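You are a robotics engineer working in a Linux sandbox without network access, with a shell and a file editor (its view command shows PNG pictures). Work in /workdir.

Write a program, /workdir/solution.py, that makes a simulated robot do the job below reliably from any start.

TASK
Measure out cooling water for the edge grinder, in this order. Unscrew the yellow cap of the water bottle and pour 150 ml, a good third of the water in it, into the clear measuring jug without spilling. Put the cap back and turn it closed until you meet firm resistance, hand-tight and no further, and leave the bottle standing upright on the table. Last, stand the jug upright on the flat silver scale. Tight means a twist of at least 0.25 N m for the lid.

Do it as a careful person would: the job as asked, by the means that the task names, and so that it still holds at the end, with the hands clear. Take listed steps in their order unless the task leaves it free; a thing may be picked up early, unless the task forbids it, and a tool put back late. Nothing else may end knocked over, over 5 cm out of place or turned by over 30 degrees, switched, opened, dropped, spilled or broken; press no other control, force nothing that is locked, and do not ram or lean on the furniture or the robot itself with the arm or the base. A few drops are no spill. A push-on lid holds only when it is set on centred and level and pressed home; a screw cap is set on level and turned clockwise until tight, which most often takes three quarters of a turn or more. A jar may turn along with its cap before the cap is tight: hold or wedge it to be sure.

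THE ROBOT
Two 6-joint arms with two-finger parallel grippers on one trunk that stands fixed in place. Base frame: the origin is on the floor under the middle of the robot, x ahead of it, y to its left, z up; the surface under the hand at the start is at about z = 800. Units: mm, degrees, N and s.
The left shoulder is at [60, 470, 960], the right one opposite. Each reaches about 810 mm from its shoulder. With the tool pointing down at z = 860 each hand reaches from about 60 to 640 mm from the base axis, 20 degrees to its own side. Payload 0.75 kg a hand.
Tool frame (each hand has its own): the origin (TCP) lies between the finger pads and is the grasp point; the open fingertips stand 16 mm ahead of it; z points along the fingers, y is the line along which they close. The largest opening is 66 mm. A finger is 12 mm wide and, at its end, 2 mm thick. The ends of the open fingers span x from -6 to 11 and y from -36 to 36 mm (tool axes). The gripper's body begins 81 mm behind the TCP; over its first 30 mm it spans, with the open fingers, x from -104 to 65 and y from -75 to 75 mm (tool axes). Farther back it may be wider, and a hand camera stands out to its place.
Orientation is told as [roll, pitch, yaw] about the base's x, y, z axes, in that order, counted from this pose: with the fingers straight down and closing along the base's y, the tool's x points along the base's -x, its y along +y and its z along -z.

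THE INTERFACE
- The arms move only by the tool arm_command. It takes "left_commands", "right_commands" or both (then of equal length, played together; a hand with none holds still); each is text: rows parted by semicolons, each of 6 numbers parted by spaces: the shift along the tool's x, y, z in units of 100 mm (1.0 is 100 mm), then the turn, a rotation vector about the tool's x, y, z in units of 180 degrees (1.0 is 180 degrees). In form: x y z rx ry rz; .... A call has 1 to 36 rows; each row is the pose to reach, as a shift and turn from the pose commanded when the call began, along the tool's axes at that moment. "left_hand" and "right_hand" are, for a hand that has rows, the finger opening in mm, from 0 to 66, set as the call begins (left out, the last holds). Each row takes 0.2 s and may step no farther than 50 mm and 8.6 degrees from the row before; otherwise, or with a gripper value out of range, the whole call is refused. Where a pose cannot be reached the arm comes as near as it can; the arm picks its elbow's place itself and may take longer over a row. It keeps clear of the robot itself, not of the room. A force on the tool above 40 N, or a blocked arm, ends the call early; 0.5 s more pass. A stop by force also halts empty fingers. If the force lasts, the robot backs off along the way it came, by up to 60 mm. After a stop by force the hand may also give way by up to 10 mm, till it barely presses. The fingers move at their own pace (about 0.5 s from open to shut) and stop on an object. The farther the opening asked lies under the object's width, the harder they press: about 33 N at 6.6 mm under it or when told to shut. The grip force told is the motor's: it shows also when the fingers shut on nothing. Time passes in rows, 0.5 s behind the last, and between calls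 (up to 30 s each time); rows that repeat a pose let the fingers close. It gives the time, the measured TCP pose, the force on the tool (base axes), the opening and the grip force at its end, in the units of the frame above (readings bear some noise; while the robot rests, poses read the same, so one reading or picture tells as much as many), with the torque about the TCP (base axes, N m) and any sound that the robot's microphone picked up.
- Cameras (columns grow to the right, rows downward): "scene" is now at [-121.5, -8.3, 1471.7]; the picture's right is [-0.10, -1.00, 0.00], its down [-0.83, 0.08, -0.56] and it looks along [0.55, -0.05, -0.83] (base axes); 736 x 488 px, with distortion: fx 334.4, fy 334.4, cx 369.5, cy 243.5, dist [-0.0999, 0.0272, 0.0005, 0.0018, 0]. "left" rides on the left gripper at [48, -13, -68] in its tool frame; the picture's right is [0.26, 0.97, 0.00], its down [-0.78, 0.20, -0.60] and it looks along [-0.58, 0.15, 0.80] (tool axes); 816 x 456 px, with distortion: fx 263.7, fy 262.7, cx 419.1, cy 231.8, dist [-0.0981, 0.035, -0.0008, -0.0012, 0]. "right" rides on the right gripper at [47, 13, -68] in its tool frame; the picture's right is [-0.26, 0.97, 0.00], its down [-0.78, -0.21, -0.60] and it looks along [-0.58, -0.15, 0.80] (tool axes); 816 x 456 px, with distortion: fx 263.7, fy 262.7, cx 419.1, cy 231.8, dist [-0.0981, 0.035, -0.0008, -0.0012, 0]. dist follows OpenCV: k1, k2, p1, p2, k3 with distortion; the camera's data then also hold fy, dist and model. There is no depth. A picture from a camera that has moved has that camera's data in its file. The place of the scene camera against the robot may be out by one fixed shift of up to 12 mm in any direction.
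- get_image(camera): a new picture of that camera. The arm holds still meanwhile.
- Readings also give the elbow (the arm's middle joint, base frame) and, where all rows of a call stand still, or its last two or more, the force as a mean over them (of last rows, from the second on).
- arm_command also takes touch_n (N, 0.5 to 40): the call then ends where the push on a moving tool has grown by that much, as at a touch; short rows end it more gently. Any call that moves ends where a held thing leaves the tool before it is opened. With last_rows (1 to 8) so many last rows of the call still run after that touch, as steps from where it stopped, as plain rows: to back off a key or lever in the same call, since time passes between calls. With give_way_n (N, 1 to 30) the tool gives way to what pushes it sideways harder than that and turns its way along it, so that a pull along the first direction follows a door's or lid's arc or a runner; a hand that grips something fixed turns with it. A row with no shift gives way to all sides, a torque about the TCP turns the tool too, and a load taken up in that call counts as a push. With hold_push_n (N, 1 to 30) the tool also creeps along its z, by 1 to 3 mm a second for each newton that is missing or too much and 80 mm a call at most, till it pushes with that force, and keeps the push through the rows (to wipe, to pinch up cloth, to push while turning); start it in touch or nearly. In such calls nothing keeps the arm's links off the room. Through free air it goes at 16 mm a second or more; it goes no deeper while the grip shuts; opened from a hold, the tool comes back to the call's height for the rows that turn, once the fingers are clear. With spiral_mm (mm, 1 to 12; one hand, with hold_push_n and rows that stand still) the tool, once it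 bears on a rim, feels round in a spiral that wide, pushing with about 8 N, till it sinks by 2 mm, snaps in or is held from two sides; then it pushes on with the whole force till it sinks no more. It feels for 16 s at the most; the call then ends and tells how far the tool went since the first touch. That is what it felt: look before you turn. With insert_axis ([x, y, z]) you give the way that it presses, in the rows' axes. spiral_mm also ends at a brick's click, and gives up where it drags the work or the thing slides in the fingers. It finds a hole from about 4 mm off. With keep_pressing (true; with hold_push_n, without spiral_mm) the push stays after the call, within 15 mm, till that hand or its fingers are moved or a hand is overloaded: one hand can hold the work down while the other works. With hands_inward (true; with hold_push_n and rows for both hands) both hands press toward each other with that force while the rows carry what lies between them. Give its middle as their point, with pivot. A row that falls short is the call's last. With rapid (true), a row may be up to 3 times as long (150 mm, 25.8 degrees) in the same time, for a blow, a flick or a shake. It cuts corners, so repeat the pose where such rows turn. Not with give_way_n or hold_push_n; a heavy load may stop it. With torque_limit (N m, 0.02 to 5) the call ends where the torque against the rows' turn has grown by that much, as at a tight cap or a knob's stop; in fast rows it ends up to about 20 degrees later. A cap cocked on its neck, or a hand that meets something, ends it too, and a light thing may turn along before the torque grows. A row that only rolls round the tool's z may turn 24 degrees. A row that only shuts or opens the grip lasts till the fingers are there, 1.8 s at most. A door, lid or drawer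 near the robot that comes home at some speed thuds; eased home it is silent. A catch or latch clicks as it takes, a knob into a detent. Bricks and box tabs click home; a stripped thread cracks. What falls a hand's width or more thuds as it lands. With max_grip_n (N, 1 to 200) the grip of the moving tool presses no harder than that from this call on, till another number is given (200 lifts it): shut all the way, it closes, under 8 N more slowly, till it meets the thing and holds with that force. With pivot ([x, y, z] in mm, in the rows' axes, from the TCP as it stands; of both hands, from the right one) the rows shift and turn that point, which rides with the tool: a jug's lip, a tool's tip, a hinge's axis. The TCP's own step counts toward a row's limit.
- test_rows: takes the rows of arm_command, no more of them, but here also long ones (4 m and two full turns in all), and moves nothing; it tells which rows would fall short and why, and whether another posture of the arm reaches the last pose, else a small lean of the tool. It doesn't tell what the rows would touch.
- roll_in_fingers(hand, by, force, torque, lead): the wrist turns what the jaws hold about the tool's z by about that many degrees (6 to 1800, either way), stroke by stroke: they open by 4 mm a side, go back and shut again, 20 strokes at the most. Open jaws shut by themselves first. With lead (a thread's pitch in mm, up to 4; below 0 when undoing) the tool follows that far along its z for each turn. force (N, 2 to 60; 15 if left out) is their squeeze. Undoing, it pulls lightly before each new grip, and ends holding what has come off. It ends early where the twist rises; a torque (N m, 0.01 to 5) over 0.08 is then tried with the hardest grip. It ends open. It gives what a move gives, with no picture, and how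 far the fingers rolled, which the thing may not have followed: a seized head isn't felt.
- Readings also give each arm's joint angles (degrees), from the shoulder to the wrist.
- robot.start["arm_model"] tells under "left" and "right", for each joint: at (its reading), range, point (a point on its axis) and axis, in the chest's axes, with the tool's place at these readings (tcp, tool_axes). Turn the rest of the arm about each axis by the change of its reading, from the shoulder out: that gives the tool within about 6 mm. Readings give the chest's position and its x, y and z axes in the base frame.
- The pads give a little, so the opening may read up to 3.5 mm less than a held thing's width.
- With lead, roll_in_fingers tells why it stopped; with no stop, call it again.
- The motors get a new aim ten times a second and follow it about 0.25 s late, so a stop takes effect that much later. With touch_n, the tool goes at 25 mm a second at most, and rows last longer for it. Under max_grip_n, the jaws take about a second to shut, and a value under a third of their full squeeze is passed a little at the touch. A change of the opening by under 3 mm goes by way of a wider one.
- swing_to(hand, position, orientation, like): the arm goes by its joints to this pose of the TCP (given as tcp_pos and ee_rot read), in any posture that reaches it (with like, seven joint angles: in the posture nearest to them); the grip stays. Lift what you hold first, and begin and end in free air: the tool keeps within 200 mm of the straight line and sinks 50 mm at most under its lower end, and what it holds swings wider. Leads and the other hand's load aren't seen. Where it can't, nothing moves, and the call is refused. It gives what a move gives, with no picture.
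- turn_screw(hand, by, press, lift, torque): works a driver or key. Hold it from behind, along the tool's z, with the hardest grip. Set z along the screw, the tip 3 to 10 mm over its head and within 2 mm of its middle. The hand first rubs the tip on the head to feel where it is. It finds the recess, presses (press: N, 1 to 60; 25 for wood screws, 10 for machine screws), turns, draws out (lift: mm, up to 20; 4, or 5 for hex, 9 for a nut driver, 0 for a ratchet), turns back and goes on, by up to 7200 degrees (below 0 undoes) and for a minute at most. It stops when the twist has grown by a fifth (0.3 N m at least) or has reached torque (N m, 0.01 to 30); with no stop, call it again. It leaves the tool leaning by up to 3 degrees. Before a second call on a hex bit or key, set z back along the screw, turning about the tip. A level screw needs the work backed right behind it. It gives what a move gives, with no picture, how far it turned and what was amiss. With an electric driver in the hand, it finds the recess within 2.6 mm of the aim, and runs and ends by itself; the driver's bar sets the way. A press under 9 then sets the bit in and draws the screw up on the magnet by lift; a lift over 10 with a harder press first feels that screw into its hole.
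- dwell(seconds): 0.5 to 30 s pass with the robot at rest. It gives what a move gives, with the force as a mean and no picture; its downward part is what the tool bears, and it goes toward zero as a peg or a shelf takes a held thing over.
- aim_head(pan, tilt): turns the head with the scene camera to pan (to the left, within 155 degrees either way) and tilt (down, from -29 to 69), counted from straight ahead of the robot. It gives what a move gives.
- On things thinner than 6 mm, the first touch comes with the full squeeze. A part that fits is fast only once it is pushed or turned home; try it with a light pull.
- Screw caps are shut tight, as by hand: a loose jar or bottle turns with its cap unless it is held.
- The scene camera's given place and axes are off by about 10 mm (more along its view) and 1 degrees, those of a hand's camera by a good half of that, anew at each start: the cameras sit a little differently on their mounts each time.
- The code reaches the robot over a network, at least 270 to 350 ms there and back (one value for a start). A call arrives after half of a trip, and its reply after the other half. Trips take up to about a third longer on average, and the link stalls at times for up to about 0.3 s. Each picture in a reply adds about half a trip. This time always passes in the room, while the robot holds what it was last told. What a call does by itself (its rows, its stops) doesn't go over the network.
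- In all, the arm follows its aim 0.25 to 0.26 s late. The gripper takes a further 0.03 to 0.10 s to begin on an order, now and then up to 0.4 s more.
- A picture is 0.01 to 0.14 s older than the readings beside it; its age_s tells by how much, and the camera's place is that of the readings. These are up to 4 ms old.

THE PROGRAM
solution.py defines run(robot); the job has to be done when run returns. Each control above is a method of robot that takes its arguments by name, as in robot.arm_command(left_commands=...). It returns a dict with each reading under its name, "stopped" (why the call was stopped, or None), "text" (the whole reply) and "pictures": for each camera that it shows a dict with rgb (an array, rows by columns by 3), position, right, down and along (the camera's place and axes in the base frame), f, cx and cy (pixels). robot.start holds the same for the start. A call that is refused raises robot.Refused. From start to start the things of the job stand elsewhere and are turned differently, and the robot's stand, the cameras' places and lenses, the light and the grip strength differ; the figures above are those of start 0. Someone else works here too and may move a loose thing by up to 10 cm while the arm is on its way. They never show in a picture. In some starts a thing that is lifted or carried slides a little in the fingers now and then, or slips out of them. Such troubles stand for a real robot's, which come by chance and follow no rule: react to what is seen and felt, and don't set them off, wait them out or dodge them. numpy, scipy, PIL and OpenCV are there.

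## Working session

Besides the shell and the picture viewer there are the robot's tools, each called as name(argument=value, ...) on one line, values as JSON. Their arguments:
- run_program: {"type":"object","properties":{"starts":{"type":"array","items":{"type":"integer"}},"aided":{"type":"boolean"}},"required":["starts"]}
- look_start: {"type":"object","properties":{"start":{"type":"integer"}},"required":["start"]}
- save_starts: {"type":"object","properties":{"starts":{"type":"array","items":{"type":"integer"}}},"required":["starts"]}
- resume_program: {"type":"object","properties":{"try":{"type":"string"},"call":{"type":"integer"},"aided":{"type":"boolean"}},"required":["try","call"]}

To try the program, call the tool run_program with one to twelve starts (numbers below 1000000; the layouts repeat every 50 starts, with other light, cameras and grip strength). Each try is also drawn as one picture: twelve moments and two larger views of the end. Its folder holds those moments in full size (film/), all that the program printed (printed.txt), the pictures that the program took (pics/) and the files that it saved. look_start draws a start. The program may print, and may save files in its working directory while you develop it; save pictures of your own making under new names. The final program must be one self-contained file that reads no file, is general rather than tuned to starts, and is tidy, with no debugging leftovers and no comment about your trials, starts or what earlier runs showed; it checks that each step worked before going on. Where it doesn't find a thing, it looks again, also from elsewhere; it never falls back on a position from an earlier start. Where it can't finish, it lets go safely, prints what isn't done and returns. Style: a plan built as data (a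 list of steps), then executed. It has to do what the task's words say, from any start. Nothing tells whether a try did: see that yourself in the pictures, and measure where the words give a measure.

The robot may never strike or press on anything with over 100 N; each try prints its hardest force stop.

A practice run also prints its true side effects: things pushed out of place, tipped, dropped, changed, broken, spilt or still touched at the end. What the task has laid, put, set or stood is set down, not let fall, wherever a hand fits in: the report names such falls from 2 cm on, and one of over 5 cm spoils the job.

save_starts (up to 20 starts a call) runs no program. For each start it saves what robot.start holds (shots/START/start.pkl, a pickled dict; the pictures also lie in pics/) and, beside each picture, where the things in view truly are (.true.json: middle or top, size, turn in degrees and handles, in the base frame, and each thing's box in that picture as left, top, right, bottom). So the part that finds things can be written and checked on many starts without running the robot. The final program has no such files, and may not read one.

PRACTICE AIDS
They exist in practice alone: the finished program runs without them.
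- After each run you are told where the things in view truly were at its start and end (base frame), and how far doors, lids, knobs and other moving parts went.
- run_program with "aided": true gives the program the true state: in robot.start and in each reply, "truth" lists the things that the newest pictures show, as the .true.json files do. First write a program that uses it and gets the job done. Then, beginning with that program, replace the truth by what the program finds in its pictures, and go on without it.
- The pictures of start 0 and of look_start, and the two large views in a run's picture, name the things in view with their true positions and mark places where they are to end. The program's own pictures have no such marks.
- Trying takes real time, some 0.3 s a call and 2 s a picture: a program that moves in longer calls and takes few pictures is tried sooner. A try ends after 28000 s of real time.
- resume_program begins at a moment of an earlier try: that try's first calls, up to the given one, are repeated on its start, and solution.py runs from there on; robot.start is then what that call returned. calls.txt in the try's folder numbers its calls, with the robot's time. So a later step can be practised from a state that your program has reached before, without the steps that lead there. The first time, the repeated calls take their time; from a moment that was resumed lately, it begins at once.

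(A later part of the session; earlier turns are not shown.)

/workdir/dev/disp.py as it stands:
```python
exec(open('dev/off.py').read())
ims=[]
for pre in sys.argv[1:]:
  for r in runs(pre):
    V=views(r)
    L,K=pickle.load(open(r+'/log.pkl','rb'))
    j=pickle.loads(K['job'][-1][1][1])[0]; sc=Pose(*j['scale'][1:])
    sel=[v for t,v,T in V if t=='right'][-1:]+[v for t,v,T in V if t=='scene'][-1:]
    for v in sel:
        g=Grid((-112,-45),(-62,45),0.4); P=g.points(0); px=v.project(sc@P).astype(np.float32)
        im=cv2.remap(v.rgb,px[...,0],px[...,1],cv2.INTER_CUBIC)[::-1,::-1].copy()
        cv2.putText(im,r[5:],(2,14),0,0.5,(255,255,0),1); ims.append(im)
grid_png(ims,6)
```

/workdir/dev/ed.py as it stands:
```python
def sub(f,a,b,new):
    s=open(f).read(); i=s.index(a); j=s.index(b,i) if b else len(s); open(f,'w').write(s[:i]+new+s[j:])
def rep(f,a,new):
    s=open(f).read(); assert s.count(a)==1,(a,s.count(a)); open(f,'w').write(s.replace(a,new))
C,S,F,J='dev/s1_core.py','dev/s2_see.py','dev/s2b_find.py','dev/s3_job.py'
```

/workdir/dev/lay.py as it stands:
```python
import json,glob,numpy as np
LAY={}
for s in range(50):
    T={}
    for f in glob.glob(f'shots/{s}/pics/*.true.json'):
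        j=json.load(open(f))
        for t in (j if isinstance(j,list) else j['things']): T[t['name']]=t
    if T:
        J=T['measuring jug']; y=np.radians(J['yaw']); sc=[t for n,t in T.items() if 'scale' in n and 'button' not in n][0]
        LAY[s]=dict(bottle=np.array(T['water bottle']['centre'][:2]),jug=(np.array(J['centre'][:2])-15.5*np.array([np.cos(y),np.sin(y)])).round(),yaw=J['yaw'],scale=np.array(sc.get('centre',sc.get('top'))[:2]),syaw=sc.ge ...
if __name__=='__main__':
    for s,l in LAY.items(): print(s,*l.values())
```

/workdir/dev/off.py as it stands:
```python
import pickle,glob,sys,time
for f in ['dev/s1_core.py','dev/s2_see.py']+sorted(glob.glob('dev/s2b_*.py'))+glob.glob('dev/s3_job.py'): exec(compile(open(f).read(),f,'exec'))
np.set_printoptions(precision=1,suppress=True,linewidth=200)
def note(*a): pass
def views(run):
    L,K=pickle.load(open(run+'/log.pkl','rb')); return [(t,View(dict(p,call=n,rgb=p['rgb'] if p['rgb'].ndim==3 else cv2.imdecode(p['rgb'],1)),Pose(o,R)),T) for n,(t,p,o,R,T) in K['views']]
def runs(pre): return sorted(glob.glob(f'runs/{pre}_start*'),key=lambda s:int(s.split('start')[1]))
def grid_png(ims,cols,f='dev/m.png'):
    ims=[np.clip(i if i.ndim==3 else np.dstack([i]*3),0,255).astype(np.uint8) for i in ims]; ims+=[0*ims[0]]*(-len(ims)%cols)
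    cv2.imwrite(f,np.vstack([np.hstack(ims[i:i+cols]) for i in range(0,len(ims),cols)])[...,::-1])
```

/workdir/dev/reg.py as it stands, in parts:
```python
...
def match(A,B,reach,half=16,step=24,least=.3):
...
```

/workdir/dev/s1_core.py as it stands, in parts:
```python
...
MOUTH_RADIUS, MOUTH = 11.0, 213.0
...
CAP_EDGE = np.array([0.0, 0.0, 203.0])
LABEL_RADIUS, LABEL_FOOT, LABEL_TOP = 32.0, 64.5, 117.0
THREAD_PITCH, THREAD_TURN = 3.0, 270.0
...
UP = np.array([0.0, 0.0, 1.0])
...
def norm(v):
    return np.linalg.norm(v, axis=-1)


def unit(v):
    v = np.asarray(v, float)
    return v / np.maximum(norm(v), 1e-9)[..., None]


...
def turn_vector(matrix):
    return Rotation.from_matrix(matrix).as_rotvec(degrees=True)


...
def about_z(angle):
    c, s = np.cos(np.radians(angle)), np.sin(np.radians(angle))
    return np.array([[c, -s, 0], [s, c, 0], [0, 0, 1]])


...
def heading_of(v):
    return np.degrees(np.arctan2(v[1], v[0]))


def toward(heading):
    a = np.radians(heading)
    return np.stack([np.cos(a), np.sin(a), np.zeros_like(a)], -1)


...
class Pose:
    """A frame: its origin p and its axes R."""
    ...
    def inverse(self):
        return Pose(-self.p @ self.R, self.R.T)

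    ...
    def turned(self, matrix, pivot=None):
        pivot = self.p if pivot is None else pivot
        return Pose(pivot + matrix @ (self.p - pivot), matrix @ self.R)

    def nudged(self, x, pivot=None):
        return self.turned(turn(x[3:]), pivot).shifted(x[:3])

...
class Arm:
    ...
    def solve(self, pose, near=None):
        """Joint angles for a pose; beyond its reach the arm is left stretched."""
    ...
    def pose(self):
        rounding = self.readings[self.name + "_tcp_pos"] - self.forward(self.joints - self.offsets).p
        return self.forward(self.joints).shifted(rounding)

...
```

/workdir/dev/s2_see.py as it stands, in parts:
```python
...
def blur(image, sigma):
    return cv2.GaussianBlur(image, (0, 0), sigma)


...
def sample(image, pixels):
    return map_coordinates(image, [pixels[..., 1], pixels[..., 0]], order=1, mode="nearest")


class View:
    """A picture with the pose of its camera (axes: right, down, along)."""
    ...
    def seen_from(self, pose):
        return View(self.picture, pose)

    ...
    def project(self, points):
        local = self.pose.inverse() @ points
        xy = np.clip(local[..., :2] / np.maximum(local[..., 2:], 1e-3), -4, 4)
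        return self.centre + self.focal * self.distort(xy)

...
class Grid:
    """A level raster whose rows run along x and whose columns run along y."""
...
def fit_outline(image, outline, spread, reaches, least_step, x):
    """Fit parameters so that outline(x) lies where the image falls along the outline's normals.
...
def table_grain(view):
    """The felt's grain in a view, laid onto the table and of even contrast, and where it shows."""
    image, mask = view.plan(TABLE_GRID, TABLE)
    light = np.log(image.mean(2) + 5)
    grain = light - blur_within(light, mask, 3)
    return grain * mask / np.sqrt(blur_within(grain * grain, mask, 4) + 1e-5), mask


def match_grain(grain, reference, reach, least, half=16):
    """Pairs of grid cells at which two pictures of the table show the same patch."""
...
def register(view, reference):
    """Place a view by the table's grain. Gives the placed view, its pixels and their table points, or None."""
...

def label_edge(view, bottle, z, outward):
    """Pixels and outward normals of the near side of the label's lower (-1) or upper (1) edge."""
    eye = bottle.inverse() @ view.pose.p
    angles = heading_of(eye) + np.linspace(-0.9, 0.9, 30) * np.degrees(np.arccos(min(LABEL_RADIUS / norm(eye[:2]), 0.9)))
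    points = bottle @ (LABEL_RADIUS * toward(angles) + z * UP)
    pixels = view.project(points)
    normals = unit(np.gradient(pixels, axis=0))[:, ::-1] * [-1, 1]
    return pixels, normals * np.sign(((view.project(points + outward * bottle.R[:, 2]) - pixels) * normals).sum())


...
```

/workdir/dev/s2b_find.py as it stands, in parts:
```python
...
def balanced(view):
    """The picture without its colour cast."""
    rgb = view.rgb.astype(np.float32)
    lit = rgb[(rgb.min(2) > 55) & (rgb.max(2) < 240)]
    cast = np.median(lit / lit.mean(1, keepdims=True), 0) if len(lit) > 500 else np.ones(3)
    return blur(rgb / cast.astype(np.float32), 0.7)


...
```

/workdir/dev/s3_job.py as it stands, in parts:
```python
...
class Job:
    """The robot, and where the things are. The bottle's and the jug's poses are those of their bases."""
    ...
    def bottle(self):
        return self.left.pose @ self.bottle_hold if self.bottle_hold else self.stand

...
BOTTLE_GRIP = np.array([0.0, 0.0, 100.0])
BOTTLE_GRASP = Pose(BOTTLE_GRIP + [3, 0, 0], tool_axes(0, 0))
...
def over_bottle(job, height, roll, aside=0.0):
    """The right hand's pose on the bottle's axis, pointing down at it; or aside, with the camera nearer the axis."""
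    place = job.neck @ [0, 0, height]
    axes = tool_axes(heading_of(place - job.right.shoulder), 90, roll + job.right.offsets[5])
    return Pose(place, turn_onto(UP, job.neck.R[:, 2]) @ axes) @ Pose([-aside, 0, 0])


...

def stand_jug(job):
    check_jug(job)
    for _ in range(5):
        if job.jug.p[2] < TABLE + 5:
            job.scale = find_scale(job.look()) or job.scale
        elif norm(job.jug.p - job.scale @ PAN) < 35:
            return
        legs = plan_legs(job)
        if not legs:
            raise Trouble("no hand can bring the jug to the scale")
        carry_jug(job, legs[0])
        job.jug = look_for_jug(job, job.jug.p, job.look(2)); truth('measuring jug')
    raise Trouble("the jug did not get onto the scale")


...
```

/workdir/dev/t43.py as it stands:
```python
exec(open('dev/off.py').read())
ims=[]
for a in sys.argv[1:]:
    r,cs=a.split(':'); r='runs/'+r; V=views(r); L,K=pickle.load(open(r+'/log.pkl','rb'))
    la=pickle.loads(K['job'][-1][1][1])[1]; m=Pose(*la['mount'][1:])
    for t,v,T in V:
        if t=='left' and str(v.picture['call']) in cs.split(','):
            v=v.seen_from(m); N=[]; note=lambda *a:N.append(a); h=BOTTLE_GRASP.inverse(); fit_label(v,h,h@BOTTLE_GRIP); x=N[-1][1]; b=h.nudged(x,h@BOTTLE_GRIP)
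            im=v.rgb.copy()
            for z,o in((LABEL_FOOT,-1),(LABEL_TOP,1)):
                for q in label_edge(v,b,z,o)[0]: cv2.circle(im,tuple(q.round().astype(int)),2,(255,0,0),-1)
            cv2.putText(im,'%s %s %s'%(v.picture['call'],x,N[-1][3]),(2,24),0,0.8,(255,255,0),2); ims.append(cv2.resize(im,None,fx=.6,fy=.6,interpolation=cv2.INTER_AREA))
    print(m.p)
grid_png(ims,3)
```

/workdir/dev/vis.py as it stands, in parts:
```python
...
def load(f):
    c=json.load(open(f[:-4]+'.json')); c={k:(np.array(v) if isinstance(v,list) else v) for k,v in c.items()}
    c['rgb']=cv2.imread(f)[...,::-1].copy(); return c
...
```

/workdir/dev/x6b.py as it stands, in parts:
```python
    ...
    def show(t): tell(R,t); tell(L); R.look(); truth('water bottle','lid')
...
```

View /workdir/dev/m.png

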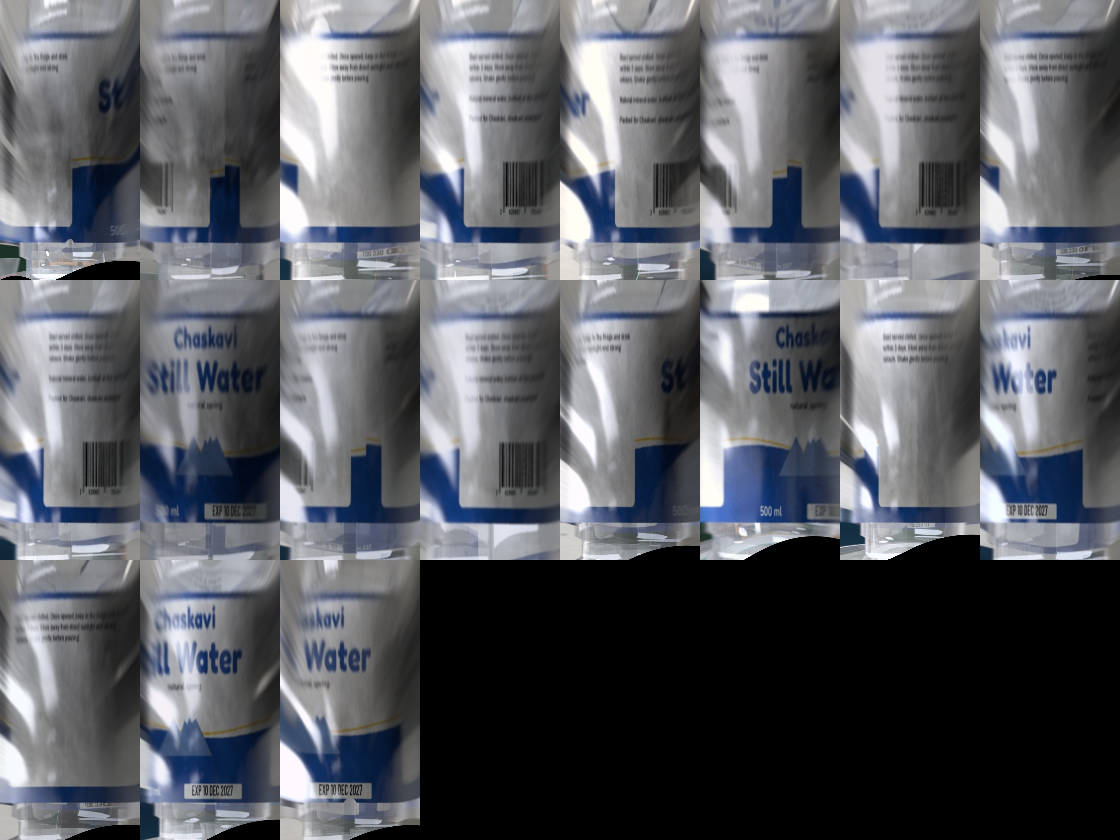

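```bash
cd /workdir && cat > /tmp/e.py <<'E'
exec(open('dev/ed.py').read())
sub(S,"def label_edge(",None,'''def near_side(view, bottle, shares):
    """Directions from the bottle's axis, in its frame, from one side (-1) to the other (1) of what a view sees."""
    eye = bottle.inverse() @ view.pose.p
    return toward(heading_of(eye) + np.array(shares) * np.degrees(np.arccos(min(LABEL_RADIUS / norm(eye[:2]), 0.9))))


def label_edge(view, bottle, z, outward):
    """Pixels and outward normals of the near side of a blue stripe's lower (-1) or upper (1) edge."""
    points = bottle @ (LABEL_RADIUS * near_side(view, bottle, np.linspace(-0.9, 0.9, 30)) + z * UP)
    pixels = view.project(points)
    normals = unit(np.gradient(pixels, axis=0))[:, ::-1] * [-1, 1]
    return pixels, normals * np.sign(((view.project(points + outward * bottle.R[:, 2]) - pixels) * normals).sum())


def match_stripes(view, blue, bottle):
    """How well the label's blue foot and blue top line match at best, and at which shift along the bottle's axis."""
    shifts = np.arange(-30, 30, 0.5)
    across = LABEL_RADIUS * near_side(view, bottle, np.linspace(-0.85, 0.85, 13))
    beside = (LABEL_RADIUS + 2.5) * near_side(view, bottle, [-1, 1])

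    def along(circle, z):
        return sample(blue, view.project(bottle @ (circle + (z + shifts)[:, None, None] * UP)))

    strip = along(across, LABEL_FOOT + 0.8)
    foot = (strip - along(across, LABEL_FOOT - 0.8)).clip(0, 50).mean(1) / 50
    ends = (strip[:, [0, -1]] - along(beside, LABEL_FOOT + 1.5)).clip(0, 30).mean(1) / 30
    around = np.max([along(across, LABEL_LINE + z) for z in (-2.5, 2.5, 7)], 0)
    line = (along(across, LABEL_LINE) - around).clip(-20, 20).mean(1) / 20
    scores = foot + line + 0.25 * ends
    return scores.max(), shifts[scores.argmax()] * bottle.R[:, 2]


def fit_label(view, bottle, pivot):
    """The held bottle's pose in the tool's frame, by the blue stripes of its label; None if they don't show."""
    rgb = balanced(view)
    blue = 255 * (rgb[..., 2] - rgb[..., 0]) / (blur(rgb[..., 2], 1) + 25)

    def matched(depth, pitch):
        x = np.array([0, 1, depth, 0, pitch, 0])
        score, shift = match_stripes(view, blue, bottle.nudged(x, pivot))
        return score, x + np.r_[shift, 0, 0, 0]

    def outline(x):
        edges = [label_edge(view, bottle.nudged(x, pivot), z, outward)
                 for z, outward in ((LABEL_FOOT, -1), (LABEL_LINE - 0.9, -1), (LABEL_LINE + 0.9, 1))]
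        return tuple(np.vstack(part) for part in zip(*edges))

    score, start = max((matched(*pose) for pose in product(np.arange(-14.0, 13, 2), np.arange(-15.0, 16, 3))), key=lambda match: match[0])
    x, share = fit_outline(blue, outline, np.array([30, 1, 15, 0.01, 15, 1]), (3, 2, 2), 5, start)
    note('  label', x, 'share', round(share, 2), round(score, 2), start)
    return bottle.nudged(x, pivot) if share > 0.5 and score > 1.2 else None


''')
rep(C,"LABEL_RADIUS, LABEL_FOOT, LABEL_TOP = 32.0, 64.5, 117.0","LABEL_RADIUS, LABEL_FOOT, LABEL_LINE = 32.0, 64.5, 116.2")
E
python3 /tmp/e.py; cat > dev/t45.py <<'E'
exec(open('dev/off.py').read())
from multiprocessing import Pool
D=pickle.load(open('dev/held.pkl','rb'))
def f(i):
    r,p,mp,mR,T=D[i]; v=View(p,Pose(mp,mR)); N=[]; globals()['note']=lambda *a:N.append(a); h=BOTTLE_GRASP.inverse(); t=time.time(); b=fit_label(v,h,h@BOTTLE_GRIP)
    return N[-1][1],N[-1][3],N[-1][4],time.time()-t
if __name__=='__main__':
    R=Pool(2).map(f,range(len(D))); pickle.dump(R,open('dev/held_fit.pkl','wb'))
    print('time',np.mean([r[3] for r in R]),'share',100*np.percentile([r[1] for r in R],[1,5,10,25,50]),'score',100*np.percentile([r[2] for r in R],[1,5,10,25,50]))
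    for d,r in zip(D,R):
        if r[1]<.7 or r[2]<1.5 or d[0]=='016_start2': print(d[0],d[1]['call'],*r[:3])
E
python3 dev/t45.py
```

```text
time 0.3686194774758725 share [20.2 58.  61.  76.  81.5] score [ 76.8 101.  125.  144.  162. ]
013_start1 103 [ 2.1  1.6 -8.  -0.  -1.   0.4] 0.46 1.33
013_start1 111 [ 4.3  1.2 -8.8 -0.   0.6 -0.3] 0.72 1.31
013_start1 119 [ 3.8  1.3 -8.6  0.  -0.1 -0.1] 0.73 1.36
013_start1 127 [ 4.6  1.2 -9.  -0.   0.9 -0.4] 0.74 1.41
013_start1 135 [ 4.3  1.2 -8.9 -0.   0.5 -0.3] 0.76 1.39
013_start1 143 [ 4.3  1.3 -8.9 -0.   0.5 -0.3] 0.72 1.42
013_start1 159 [ 7.7 -0.7 -9.1 -0.   1.3 -1.5] 0.36 1.06
013_start1 167 [ 9.7 -0.4 -5.4 -0.   4.9 -1.6] 0.26 0.99
013_start10 103 [  5.2   2.1 -11.1  -0.    4.6  -1.8] 0.17 0.94
013_start10 106 [  4.9   1.3 -11.   -0.    4.4  -1. ] 0.19 0.9
014_start18 50 [-3.3  2.5  1.   0.  -1.4 -0.3] 0.81 1.24
014_start18 54 [-2.9  2.2  0.8  0.  -1.  -0.2] 0.83 1.4
014_start18 75 [-2.9  1.9  0.7 -0.  -0.8  0.1] 0.8 1.41
014_start18 77 [-2.5  1.9  0.5 -0.  -0.6  0.2] 0.82 1.45
014_start18 81 [-2.7  1.9  0.6 -0.  -0.8  0.3] 0.84 1.46
014_start18 86 [-2.   1.8  0.1 -0.  -0.2  0.4] 0.8 1.44
014_start18 92 [-1.9  1.7  0.1 -0.  -0.1  0.4] 0.8 1.45
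014_start18 97 [-3.3  2.5  0.8  0.  -1.3 -0.2] 0.81 1.3
014_start18 178 [-4.5  2.4  1.3 -0.  -3.5  0.1] 0.84 1.25
014_start18 184 [-3.1  2.3  0.5  0.  -2.2 -0.1] 0.82 1.23
014_start18 191 [-4.6  2.4  1.3 -0.  -3.6  0.2] 0.82 1.25
014_start18 197 [-2.6  2.4  0.3  0.  -1.8 -0.3] 0.84 1.25
014_start18 277 [-3.5  2.4  0.7  0.  -2.9 -0.2] 0.86 1.32
014_start18 286 [-3.7  2.4  0.8  0.  -3.  -0. ] 0.86 1.31
014_start18 289 [-2.5  2.4  0.1  0.  -1.7 -0.4] 0.84 1.29
015_start18 65 [-2.5  2.5 -1.   0.  -1.  -0.6] 0.78 1.41
015_start18 67 [-2.4  2.5 -1.   0.  -0.9 -0.6] 0.78 1.41
015_start18 72 [-2.6  2.4 -0.9  0.  -1.1 -0.4] 0.81 1.43
015_start18 115 [-2.7  2.  -1.   0.  -1.5 -0.2] 0.83 1.44
015_start18 147 [-2.5  2.3 -1.2  0.  -1.4 -0.3] 0.83 1.37
015_start18 150 [-2.3  2.3 -1.5  0.  -0.4 -0.6] 0.81 1.39
016_start1 69 [ 8.8  0.7 -7.8  0.  -3.3 -0.4] 0.73 1.44
016_start1 70 [ 9.   0.6 -7.9  0.  -2.6 -0.4] 0.76 1.42
016_start1 78 [ 9.   0.6 -7.9  0.  -2.8 -0.5] 0.77 1.41
016_start1 83 [ 8.4  0.8 -8.2  0.  -0.9 -0.3] 0.74 1.49
016_start1 105 [ 4.   1.1 -0.2  0.  -0.2 -0.4] 0.64 1.44
016_start1 139 [ 3.2  1.1 -1.2 -0.  -5.4  2.2] 0.61 1.97
016_start1 143 [ 3.2  1.1 -1.2 -0.  -5.5  2.1] 0.6 1.96
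016_start1 149 [ 3.1  1.1 -1.2 -0.  -5.6  2.1] 0.6 1.95
016_start1 152 [ 3.1  1.1 -1.1 -0.  -5.9  1.9] 0.6 1.98
016_start1 158 [ 3.3  1.1 -1.3 -0.  -5.4  2.1] 0.61 1.95
016_start1 161 [ 3.2  1.1 -1.2 -0.  -5.4  2.1] 0.59 1.96
016_start1 169 [ 3.   1.1 -1.1 -0.  -6.   2.1] 0.56 1.89
016_start2 45 [ 2.6  1.8  0.5  0.  -0.7 -0.7] 0.81 1.62
016_start2 47 [10.1  1.9 -3.4 -0.   0.2 -0.6] 0.9 1.47
016_start2 70 [15.5  1.9 -3.   0.  -6.5 -0.8] 0.84 1.48
016_start2 82 [15.7  1.9 -3.1  0.  -6.2 -0.9] 0.83 1.69
016_start2 85 [20.9  1.8 -3.3  0.  -6.9 -0.4] 0.6 1.4
016_start2 102 [24.4  1.5  2.7 -0.   0.9 -0.1] 0.71 1.54
016_start2 103 [24.2  1.5  2.8 -0.   0.5 -0.5] 0.76 1.54
016_start2 110 [23.7  1.6  2.1 -0.   1.6 -0.5] 0.78 1.55
016_start2 127 [ 8.8  1.1  1.2 -0.   4.8 -1.4] 0.8 1.63
016_start2 128 [ 7.6  1.3  1.9 -0.   3.6 -1.1] 0.81 1.66
016_start2 132 [ 7.7  1.7  0.3 -0.   0.5 -0.8] 0.88 1.55
016_start2 133 [ 6.7  1.8  0.8  0.  -0.7 -0.5] 0.86 1.56
016_start2 136 [ 6.3  1.8  1.1  0.  -1.1 -0.4] 0.89 1.75
016_start2 148 [11.3  2.  -3.3  0.  -1.5 -0.8] 0.89 1.63
016_start2 152 [11.   1.9 -3.5  0.  -0.5 -0.8] 0.9 1.51
016_start2 169 [ 7.8  1.6  2.4 -0.   3.3 -1.3] 0.81 1.58
016_start2 173 [ 7.7  1.5  2.5 -0.   3.2 -1.2] 0.8 1.56
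016_start2 176 [ 5.7  1.6  3.8 -0.   0.9 -0.6] 0.9 1.73
016_start2 185 [ 5.2  1.5  4.  -0.   0.4 -0.4] 0.89 1.76
016_start2 195 [ 6.1  1.5  3.4 -0.   1.3 -0.6] 0.91 1.73
016_start2 199 [ 5.8  1.5  3.6 -0.   1.  -0.3] 0.87 1.7
016_start2 221 [ 6.4  1.7  3.2 -0.   1.5 -1. ] 0.8 1.55
016_start2 242 [ 7.4  1.7  2.6 -0.   2.6 -1.3] 0.79 1.54
016_start2 263 [ 6.9  1.8  2.8 -0.   2.  -1.2] 0.78 1.5
016_start2 276 [ 6.5  1.7  3.1 -0.   1.5 -1. ] 0.83 1.54
016_start2 281 [ 4.   2.1  3.8 -0.   1.9 -0.5] 0.78 1.28
016_start4 50 [ 8.2  2.  -2.8 -0.  -0.4  0.6] 0.59 0.95
016_start4 73 [20.3  1.2 -6.  -0.   7.7 -1.6] 0.59 0.86
016_start4 81 [27.8  0.8 -7.2 -0.   9.6 -2.9] 0.61 0.88
016_start4 86 [13.  -1.2 -6.4  0.  -1.9 -0.3] 0.11 0.72
016_start4 95 [13.6  0.3 -7.4 -0.  -0.8  0.2] 0.21 0.45
016_start4 117 [ 6.4  1.5  0.9 -0.   0.1 -0.1] 0.59 1.33
016_start4 125 [ 6.4  1.4  0.9  0.  -0.1 -0.1] 0.7 1.25
016_start4 133 [ 6.5  1.3  0.8 -0.   0.1 -0.1] 0.76 1.4
016_start4 137 [ 6.4  1.4  0.9  0.  -0.2 -0. ] 0.76 1.34
016_start4 152 [16.9  1.5 -4.9  0.   5.5  0.1] 0.58 0.79
016_start4 153 [17.3  1.4 -5.1 -0.   5.8 -0.2] 0.57 0.78
016_start4 157 [18.8  1.3 -5.9 -0.   6.8 -0.8] 0.58 0.87
016_start4 158 [17.1  1.4 -4.9 -0.   4.5 -1.7] 0.59 0.89
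016_start4 167 [18.7  1.4 -6.2  0.   7.4  0.1] 0.58 0.75
016_start4 210 [7.1 1.  0.3 0.  0.9 0.2] 0.79 1.48
016_start4 211 [ 6.6  1.1  0.6 -0.  -0.   0.1] 0.78 1.46
016_start4 214 [7.  1.1 0.3 0.  0.9 0.2] 0.8 1.46
016_start4 220 [ 7.7  1.1 -0.   0.   2.   1.6] 0.66 1.47
016_start4 223 [7.6 1.1 0.  0.  1.9 1.5] 0.69 1.45
016_start4 229 [ 7.8  1.1 -0.1  0.   2.1  1.5] 0.67 1.43
016_start4 232 [ 7.7  1.1 -0.1  0.   2.   1.4] 0.67 1.46
016_start4 240 [7.  1.2 0.4 0.  0.7 0.1] 0.73 1.49
016_start8 74 [ 0.8  1.7 -0.9  0.  -0.5 -0.1] 0.77 1.4
016_start8 138 [ 1.1  1.6 -2.9  0.  -0.6 -0.5] 0.81 1.41
016_start12 48 [ 5.7  2.  -4.3 -0.   0.8 -0.3] 0.92 1.44
016_start12 70 [ 5.9  2.  -4.4 -0.   1.  -0.5] 0.82 1.49
016_start12 72 [ 5.7  2.  -4.3 -0.   0.7 -0.3] 0.73 1.35
016_start12 79 [ 5.5  2.  -4.2 -0.   0.3 -0.2] 0.89 1.46
016_start12 84 [ 5.   1.7 -3.9 -0.  -3.6  0.7] 0.7 1.38
016_start12 89 [ 5.5  1.8 -4.2 -0.   0.4 -0.1] 0.8 1.32
016_start12 98 [ 5.8  2.  -4.4 -0.   0.7 -0.4] 0.89 1.42
016_start12 135 [ 5.7  2.1 -4.4 -0.   0.6 -0.4] 0.82 1.4
016_start12 138 [ 5.9  2.1 -4.7 -0.   1.8 -0.5] 0.82 1.3
016_start19 45 [ 5.2  1.4 -3.3 -0.   0.4 -0.5] 0.69 1.13
016_start19 47 [ 5.   1.5 -3.2 -0.   0.2 -0.5] 0.67 1.15
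016_start19 68 [ 4.   1.6 -2.9  0.  -0.9 -0. ] 0.63 1.02
016_start19 69 [ 3.3  1.5 -2.6  0.  -1.7 -0.1] 0.64 1.01
016_start19 71 [ 4.5  1.3 -3.   0.  -0.2 -0.2] 0.47 1.23
016_start19 72 [ 4.5  1.3 -3.1  0.  -0.2 -0.2] 0.47 1.24
016_start19 80 [ 4.6  1.4 -3.2  0.  -0.2 -0.4] 0.69 1.09
016_start19 81 [ 4.6  1.4 -3.2  0.  -0.2 -0.4] 0.69 1.09
016_start19 91 [ 3.9  1.4 -3.1  0.  -0.2 -0.3] 0.66 1.03
016_start19 113 [ 4.   0.8 -0.9  0.  -0.  -0.5] 0.53 1.54
016_start19 120 [ 4.3  0.8 -1.1 -0.   0.4 -0.5] 0.58 1.5
016_start19 130 [ 4.3  0.5 -1.2 -0.   0.4 -0.4] 0.59 1.58
016_start19 134 [ 4.3  0.6 -1.1 -0.   0.3 -0.4] 0.62 1.55
016_start19 135 [ 4.3  0.6 -1.1 -0.   0.3 -0.3] 0.62 1.54
```

```bash
cd /workdir && sed -i 's/(LABEL_TOP,1)/(LABEL_LINE,1)/' dev/t43.py && python3 dev/t43.py 016_start1:105,139 016_start4:50,73,86,117,152,220 016_start19:45,71,113 016_start12:84
```

```text
[ 42.9 -15.1 -61.9]
[ 40.3 -12.6 -58.2]
[ 45.   -8.7 -56. ]
[ 43.4 -14.4 -68.2]
```

View /workdir/dev/m.png

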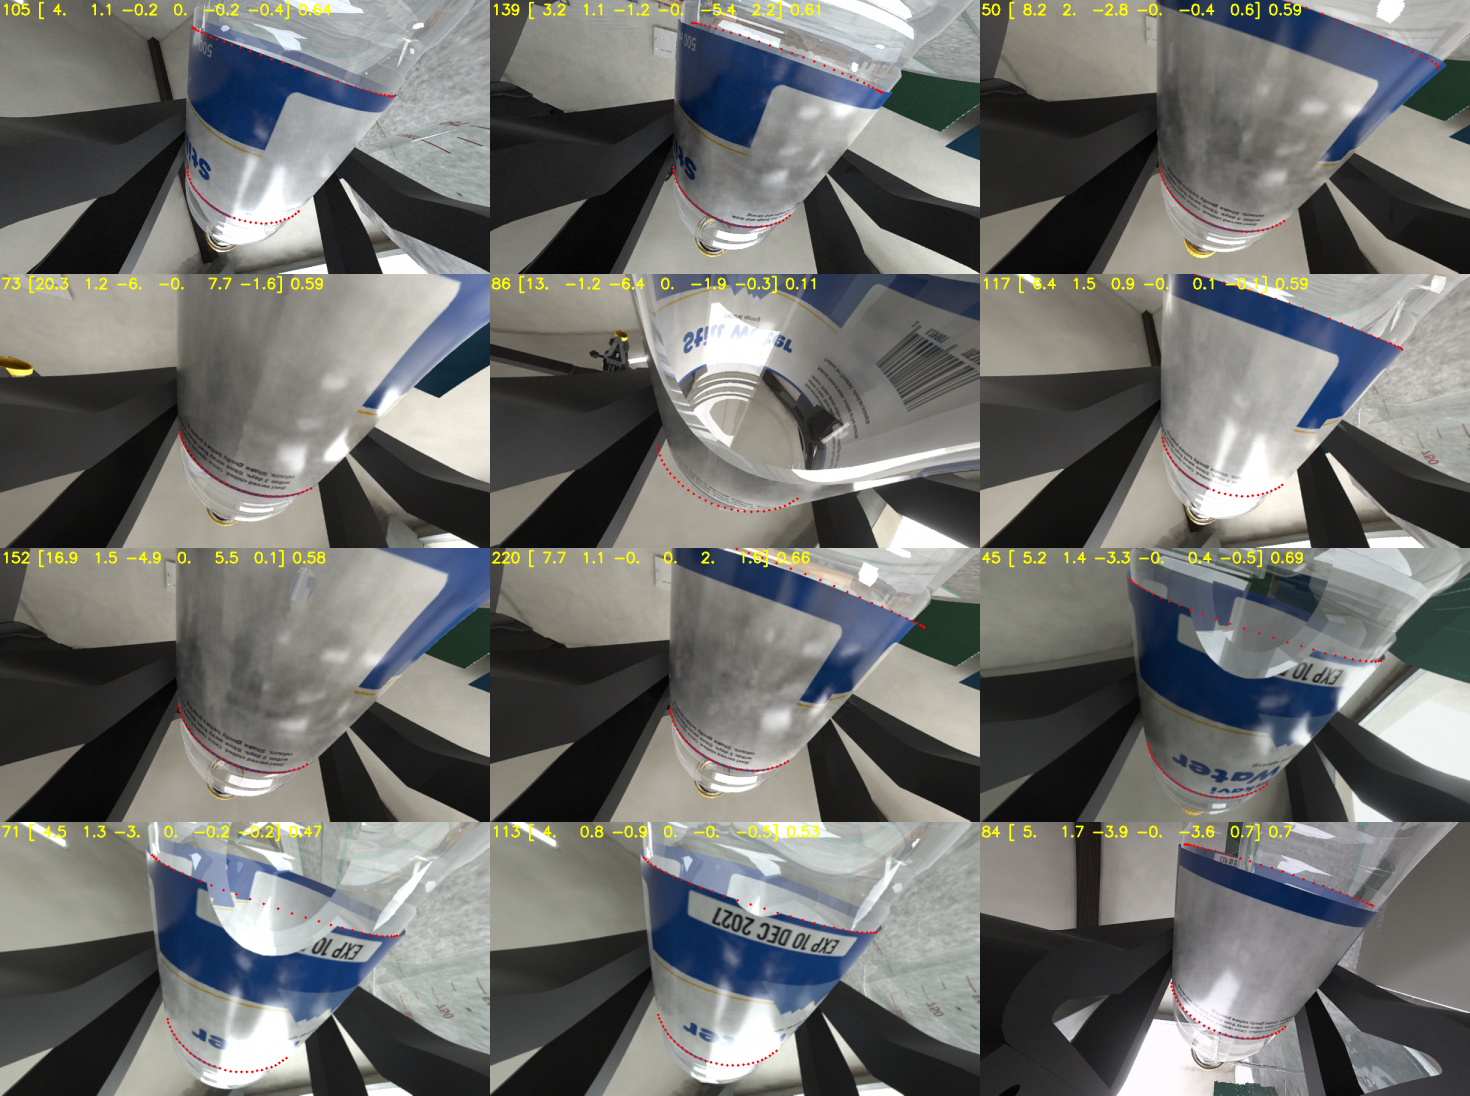

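```bash
cd /workdir && cat > /tmp/e.py <<'E'
exec(open('dev/ed.py').read())
rep(S,"foot = (strip - along(across, LABEL_FOOT - 0.8)).clip(0, 50).mean(1) / 50","foot = (strip.clip(0) ** 2 - along(across, LABEL_FOOT - 0.8).clip(0) ** 2).clip(0, 7000).mean(1) / 7000")
rep(S,"share > 0.5 and score > 1.2","share > 0.4")
E
python3 /tmp/e.py; cp dev/held_fit.pkl /tmp/old.pkl; sed -i "s/if r\[1\]<.7 or r\[2\]<1.5 or d\[0\]=='016_start2'/if r[1]<.55 or abs(r[0][5])>1.45/" dev/t45.py; python3 dev/t45.py; python3 dev/disp.py 016 2>&1 | tail -1; for s in 12 13 19; do grep -h -B1 TILT runs/016_start$s/n.txt; done; grep -E "^\[(7[3-9]|8[0-9]|9[0-9]) " runs/016_start4/n.txt | cut -c1-160
```

```text
time 0.38534923819185213 share [17.5 58.  63.1 77.  82. ] score [ 68.5  88.1 120.  138.2 153.5]
013_start1 103 [ 2.1  1.6 -8.  -0.  -1.   0.4] 0.46 1.33
013_start1 159 [ 4.3 -0.4 -7.4 -0.  -4.2  0.7] 0.27 0.75
013_start1 167 [ 3.7  0.7 -7.8 -0.  -4.9  1.5] 0.28 0.63
013_start10 103 [ 3.2  0.1 -8.6  0.   5.3  1.9] 0.12 0.84
013_start10 106 [ 4.7 -0.5 -7.5  0.   7.3  1.6] 0.08 0.76
016_start1 169 [ 3.   1.1 -1.1 -0.  -6.   2.1] 0.56 1.65
016_start4 73 [20.3  1.2 -6.  -0.   7.7 -1.6] 0.59 0.8
016_start4 81 [27.8  0.8 -7.2 -0.   9.6 -2.9] 0.61 0.88
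016_start4 86 [16.   0.  -5.6 -0.  11.4 -0.6] 0.03 0.58
016_start4 95 [13.6  0.3 -7.4 -0.  -0.8  0.2] 0.21 0.46
016_start4 158 [17.1  1.4 -4.9 -0.   4.5 -1.7] 0.59 0.85
016_start4 220 [ 7.7  1.1 -0.   0.   2.   1.6] 0.66 1.47
016_start4 223 [7.6 1.1 0.  0.  1.9 1.5] 0.69 1.45
016_start4 229 [ 7.8  1.1 -0.1  0.   2.1  1.5] 0.67 1.43
016_start19 71 [ 4.5  1.3 -3.   0.  -0.2 -0.2] 0.47 1.19
016_start19 72 [ 4.5  1.3 -3.1  0.  -0.2 -0.2] 0.47 1.2
016_start19 91 [-13.1   0.2   3.6   0.   -6.   -2. ] 0.38 0.87
016_start19 113 [ 4.   0.8 -0.9  0.  -0.  -0.5] 0.53 1.52
TypeError: 'NoneType' object is not subscriptable
[89 222]   label [ 5.6  1.7 -4.3 -0.   0.4 -0.1] share 0.77
[89 222] TILT 85.78 85.65 85.54
[92 228]   label [ 1.8  0.9 -1.7  0.   0.4  0. ] share 0.88
[92 228] TILT 85.66 85.57 85.6
[135 351]   label [ 1.7 -0.8 -0.1  0.   2.3 -0. ] share 0.5
[135 351] TILT 85.43 85.43 85.22
[73 180]   label [-30.8   1.1   1.7   0.    8.4   0.5] share 0.53
[76 184]   jug at [79.5 20.4  0. ] 39.0 score 4.51
[78 190]   jug [565.1 103.2 945.3] 84.0 score 10.5
[79 196] carry 980.0 55.28 0
[81 201]   label [-23.    1.4   1.8  -0.    9.8  -0.2] share 0.58
[84 214]    > arm_command ['stopped in row 3 (left hand): the force on the tool passed its limit at 40 N (the readings are from after the stop); the commanded p
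[84 214] TROUBLE the left arm was stopped (stopped in row 3 (left hand): the force on the tool passed its limit at 40 N (the readings are from after the stop); 
[87 214]   TRUE water bottle [333.0, 104.0, 907.0] 13.0 1 [800.0, 1014.0]
[87 214]   TRUE lid [285.0, -400.0, 1174.0] 120.0 25 [1160.0, 1188.0]
[87 214]   TRUE measuring jug [567.0, 116.0, 872.0] 84.0 0 [800.0, 945.0]
[87 214] == pour 150 ml into the jug
[90 223] down left [330.8 104.5 936.6] err [-0.5  0.  -3.4] [0.5 0.5 0.1] q [ 53.  20. 141.   0. -70.   0.] F [-2.4  1.5 -1.2] [0.14, 0.12, 0.09] w 55.7 29.4
[91 225] down left [330.7 104.7 930.3] err [-0.6  0.2 -3.7] [0.6 0.6 0.1] q [ 53.  21. 141.   0. -71.   0.] F [ 0.2  1.4 -4.9] [-0.38, -0.27, -0.04] w 55.7 29.7
[92 228] down left [330.6 105.3 924.9] err [-0.7  0.8 -3.1] [0.4 0.3 0.1] q [ 53.  23. 141.   0. -73.  -0.] F [-0.2  1.1  1. ] [0.24, 0.22, -0.04] w 55.7 30.2
[93 230] down left [330.8 104.7 919.2] err [-0.4  0.2 -2.8] [0.3 0.3 0.1] q [ 53.  24. 141.   0. -74.   0.] F [-0.4  1.3 -4.1] [-0.26, -0.18, 0.01] w 55.7 30.3
[94 232] down left [331.6 104.1 918.6] err [ 0.3 -0.4  2.6] [-0.5 -0.3  0.1] q [ 53.  25. 140.   0. -76.  -0.] F [-2.2  1.1 -2.9] [-0.27, -0.13, 0.1] w 55.4 29.
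[95 232]   TRUE water bottle [325.0, 116.0, 909.0] 17.0 13 [796.0, 1022.0]
```

```bash
cd /workdir && cat > dev/disp.py <<'E'
exec(open('dev/off.py').read())
ims=[]
for pre in sys.argv[1:]:
  for r in runs(pre):
    L,K=pickle.load(open(r+'/log.pkl','rb'))
    if K['job'][-1][1][0]!='stand_jug': continue
    V=views(r); j=pickle.loads(K['job'][-1][1][1])[0]; sc=Pose(*j['scale'][1:])
    v=[v for t,v,T in V if t=='scene'][-1]
    g=Grid((-112,-45),(-62,45),0.5); P=g.points(0); px=v.project(sc@P).astype(np.float32)
    im=cv2.remap(v.rgb,px[...,0],px[...,1],cv2.INTER_CUBIC)[::-1,::-1]; im=(im*(240/im.max())).astype(np.uint8)
    cv2.putText(im,r[5:],(2,14),0,0.5,(255,255,0),1); ims.append(im)
grid_png(ims,min(6,len(ims)))
E
python3 dev/disp.py 016; cp dev/m.png dev/m2.png; cat > dev/t46.py <<'E'
exec(open('dev/off.py').read())
r=sys.argv[1]; V=views(r); sc=V[0][1]; ref=table_grain(sc); ims=[]
for t,v,T in V[1:5]:
    p=register(v,ref); print(t,v.picture['call'],p and len(p[1]),[len(match_grain(table_grain(v.seen_from(v.pose.turned(about_z(s)))),ref,30,0.2)) for s in(0,3.5,-3.5,7,-7,10.5,-10.5)], p and turn_vector(p[0].pose.R@v.pose.R.T))
    ims.append(cv2.resize(v.rgb,(490,274),interpolation=cv2.INTER_AREA))
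grid_png(ims+[cv2.resize(sc.rgb,(490,274),interpolation=cv2.INTER_AREA)],3)
E
python3 dev/t46.py runs/016_start17
```

```text
left 8 203 [163, 183, 158, 169, 192, 151, 181] [ 5.4 -4.1 -1.6]
left 11 None [113, 120, 117, 114, 120, 110, 117] None
left 14 None [164, 172, 157, 173, 167, 170, 152] None
left 17 311 [244, 242, 225, 233, 246, 215, 263] [ 2.3 -5.1 -2.8]
```

View /workdir/dev/m2.png

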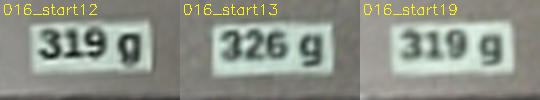

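View /workdir/dev/m.png

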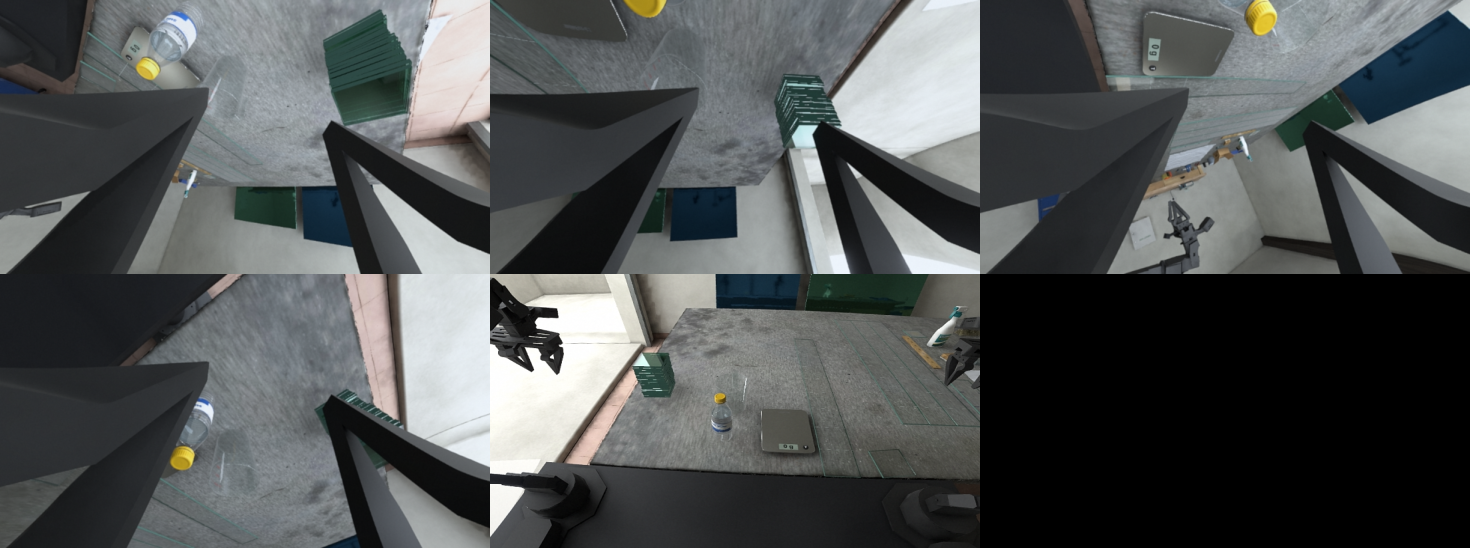

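```bash
cd /workdir; cat > /tmp/t.py <<'E'
exec(open('dev/off.py').read())
class R: start=pickle.load(open('shots/0/start.pkl','rb'))
job=Job(R)
for p in [(270,-140,900),(270,-170,900),(250,-180,900),(240,-200,900),(250,-180,885),(250,-180,925),(310,-170,900),(210,-170,900),(310,-200,900)]:
    job.stand=Pose(p,about_z(heading_of(np.array(p)-job.left.shoulder)))
    print(p,job.left.solve(job.stand@BOTTLE_GRASP).round(),*[job.right.solve(over_bottle(job,MOUTH+h,0,a))[[2,4]].round() for h,a in((65,35),(65,15),(45,35),(45,15),(0,0))])
E
python3 /tmp/t.py; grep -h station runs/01[456]*/n.txt | cut -d'[' -f3 | cut -d']' -f1 | awk '{printf "%d,%d,%d ",$1,$2,$3}'; python3 dev/t29.py 0 | cut -c1-200
```

```text
(270, -140, 900) [ 71.  32.  95.  -0. -37.   0.] [ 31. 124.] [ 43. 120.] [ 43. 117.] [ 52. 114.] [ 70. 102.]
(270, -170, 900) [ 72.  37.  87.  -0. -33.   0.] [ 45. 119.] [ 53. 116.] [ 54. 113.] [ 60. 111.] [ 77. 101.]
(250, -180, 900) [ 74.  37.  86.   0. -33.   0.] [ 53. 116.] [ 60. 115.] [ 60. 111.] [ 66. 110.] [ 82. 100.]
(240, -200, 900) [ 75.  40.  80.  -0. -30.  -0.] [ 60. 114.] [ 66. 113.] [ 67. 110.] [ 72. 109.] [87. 99.]
(250, -180, 885) [ 74.  39.  86.   0. -35.   0.] [ 59. 113.] [ 65. 111.] [ 65. 108.] [ 71. 107.] [85. 97.]
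(250, -180, 925) [ 74.  35.  85.   0. -30.   0.] [ 42. 124.] [ 50. 121.] [ 51. 118.] [ 58. 116.] [ 76. 105.]
(310, -170, 900) [ 69.  39.  83.   0. -31.   0.] [ 32. 124.] [ 43. 120.] [ 43. 117.] [ 52. 114.] [ 71. 102.]
(210, -170, 900) [ 77.  34.  92.  -0. -36.  -0.] [ 57. 115.] [ 63. 114.] [ 64. 111.] [ 69. 109.] [84. 99.]
(310, -200, 900) [ 70.  44.  73.  -0. -27.   0.] [ 45. 119.] [ 53. 117.] [ 53. 114.] [ 60. 112.] [ 77. 101.]
268,-139,997 269,-140,1002 268,-142,1006 269,-141,1007 269,-138,996 270,-136,997 269,-137,997 269,-140,1003 267,-143,990 268,-141,998 269,-141,996 268,-142,997 272,-143,1001 271,-147,1005 272,-147,1008 272,-147,1003 271,-142,1005 271,-144,1001 269,-142,990 270,-143,998 269,-145,994 270,-143,999 268,-144,992 269,-146,998 271,-142,998 270,-143,995 269,-143,1005 272,-145,1007 271,-145,1008 270,-145,1008 269,-147,1000 269,-147,1003 270,-143,1001 269,-144,1000 271,-145,1006 270,-141,1007 265,-132,1005 271,-146,1009 269,-141,1005 270,-140,1011 270,-142,1013 270,-141,1012 269,-143,1001 271,-146,1003 270,-146,1003 270,-146,1004 0 0 side 0/82 [ 270. -140.  900.] ((1, 0, 12), 15) moved 0/82 carry 1000/23/50 1009/67/0 1009/67/0 1000/23/50 ('right', 75, -1, -12, 0, 0) 1s
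1 0 side 0/171 [ 270. -140.  900.] ((1, 0, 12), 16) moved 0/171 carry 1000/126/0 1009/72/0 1009/72/0 1000/126/0 ('left', 50, 1, 0, 25, 0) 1s
2 0 side 0/85 [ 270. -140.  900.] ((1, 0, 12), 16) moved 93/153 carry 1000/105/0 1009/72/0 1009/72/0 1000/170/0 ('left', 60, 1, 0, 25, 0) 1s
3 0 side 0/63 [ 270. -140.  900.] ((1, 0, 12), 16) moved 96/125 carry 1000/68/0 1009/73/0 1009/73/0 1000/68/0 ('left', 75, 1, 12, 0, 189) ('right', 75, 1, 0, 0, 0) 1s
4 0 side 0/36 [ 270. -140.  900.] ((1, 0, 12), 16) moved 130/119 carry 1000/61/0 1009/72/0 1009/72/0 1000/134/0 ('left', 42, -1, -36, -25, 0) 1s
5 0 side 0/87 [ 270. -140.  900.] ((1, 0, 12), 16) moved 0/87 carry 1000/47/0 1009/68/0 1009/68/0 1000/47/0 ('right', 60, 1, 0, 0, 0) 1s
6 0 side 0/101 [ 270. -140.  900.] ((1, 0, 12), 16) moved 0/101 carry 1000/50/0 1009/68/0 1009/68/0 1000/50/0 ('right', 75, -1, -12, 0, 0) 1s
7 0 side 0/42 [ 270. -140.  900.] ((1, 30, 12), 16) moved 90/88 carry 1060/24/100 1009/73/0 1009/73/0 1075/22/100 ('right', 60, -1, -24, 0, 0) 1s
8 0 side 0/92 [ 270. -140.  900.] ((1, 0, 12), 16) moved 0/92 carry 1000/61/0 1009/72/0 1009/72/0 1000/61/0 ('left', 42, 1, 0, 25, 0) 1s
9 0 side 0/60 [ 270. -140.  900.] ((1, 0, 12), 15) moved 0/60 carry 1045/23/100 1009/67/0 1009/67/0 1045/23/100 ('right', 60, -1, -24, 0, 0) 1s
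10 0 side 0/135 [ 270. -140.  900.] ((1, 0, 12), 16) moved 0/135 carry 1000/132/0 1009/72/0 1009/72/0 1000/132/0 ('left', 60, 1, 0, 25, 0) 1s
11 0 side 0/109 [ 270. -140.  900.] ((1, 0, 12), 16) moved 0/109 carry 1000/126/0 1009/72/0 1009/72/0 1000/126/0 ('right', 42, -1, -36, 25, 0) 1s
12 0 side 0/54 [ 270. -140.  900.] ((1, 15, 12), 16) moved 91/82 carry 1060/30/100 1009/72/0 1009/72/0 1075/30/100 ('left', 60, -1, 0, -25, 0) 1s
13 0 side 0/92 [ 270. -140.  900.] ((1, 15, 12), 16) moved 99/185 carry 1000/39/0 1009/72/0 1009/72/0 1000/92/0 ('left', 42, 1, 24, 25, 19) 1s
14 0 side 0/67 [ 270. -140.  900.] ((1, 0, 12), 15) moved 0/67 carry 1000/24/100 1009/67/0 1009/67/0 1000/24/100 ('right', 60, -1, -24, 0, 0) 1s
15 0 side 0/54 [ 270. -140.  900.] ((1, 0, 25), 20) moved 0/54 carry 1000/34/50 1022/60/0 1022/60/0 1000/34/50 ('left', 60, 1, 48, 25, 0) 1s
16 0 side 0/21 [ 270. -140.  900.] ((1, 0, 12), 14) moved 92/84 carry 1060/25/100 1009/67/0 1009/67/0 1000/34/100 ('right', 60, -1, -12, 0, 0) 1s
17 0 side 0/46 [ 270. -140.  900.] ((1, 0, 12), 16) moved 87/126 carry 1000/58/0 1009/70/0 1009/70/0 1000/107/0 ('left', 42, -1, 0, -25, 0) 1s
18 0 side 0/33 [ 270. -140.  900.] ((1, -30, 12), 16) moved 103/95 carry 1090/30/0 1024/22/50 1024/22/50 1090/30/0 ('right', 60, -1, -24, 0, 0) 1s
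19 0 side 0/84 [ 270. -140.  900.] ((1, 0, 12), 16) moved 0/84 carry 1000/32/0 1009/72/0 1009/72/0 1000/32/0 ('left', 60, 1, -12, 25, 0) 1s
```

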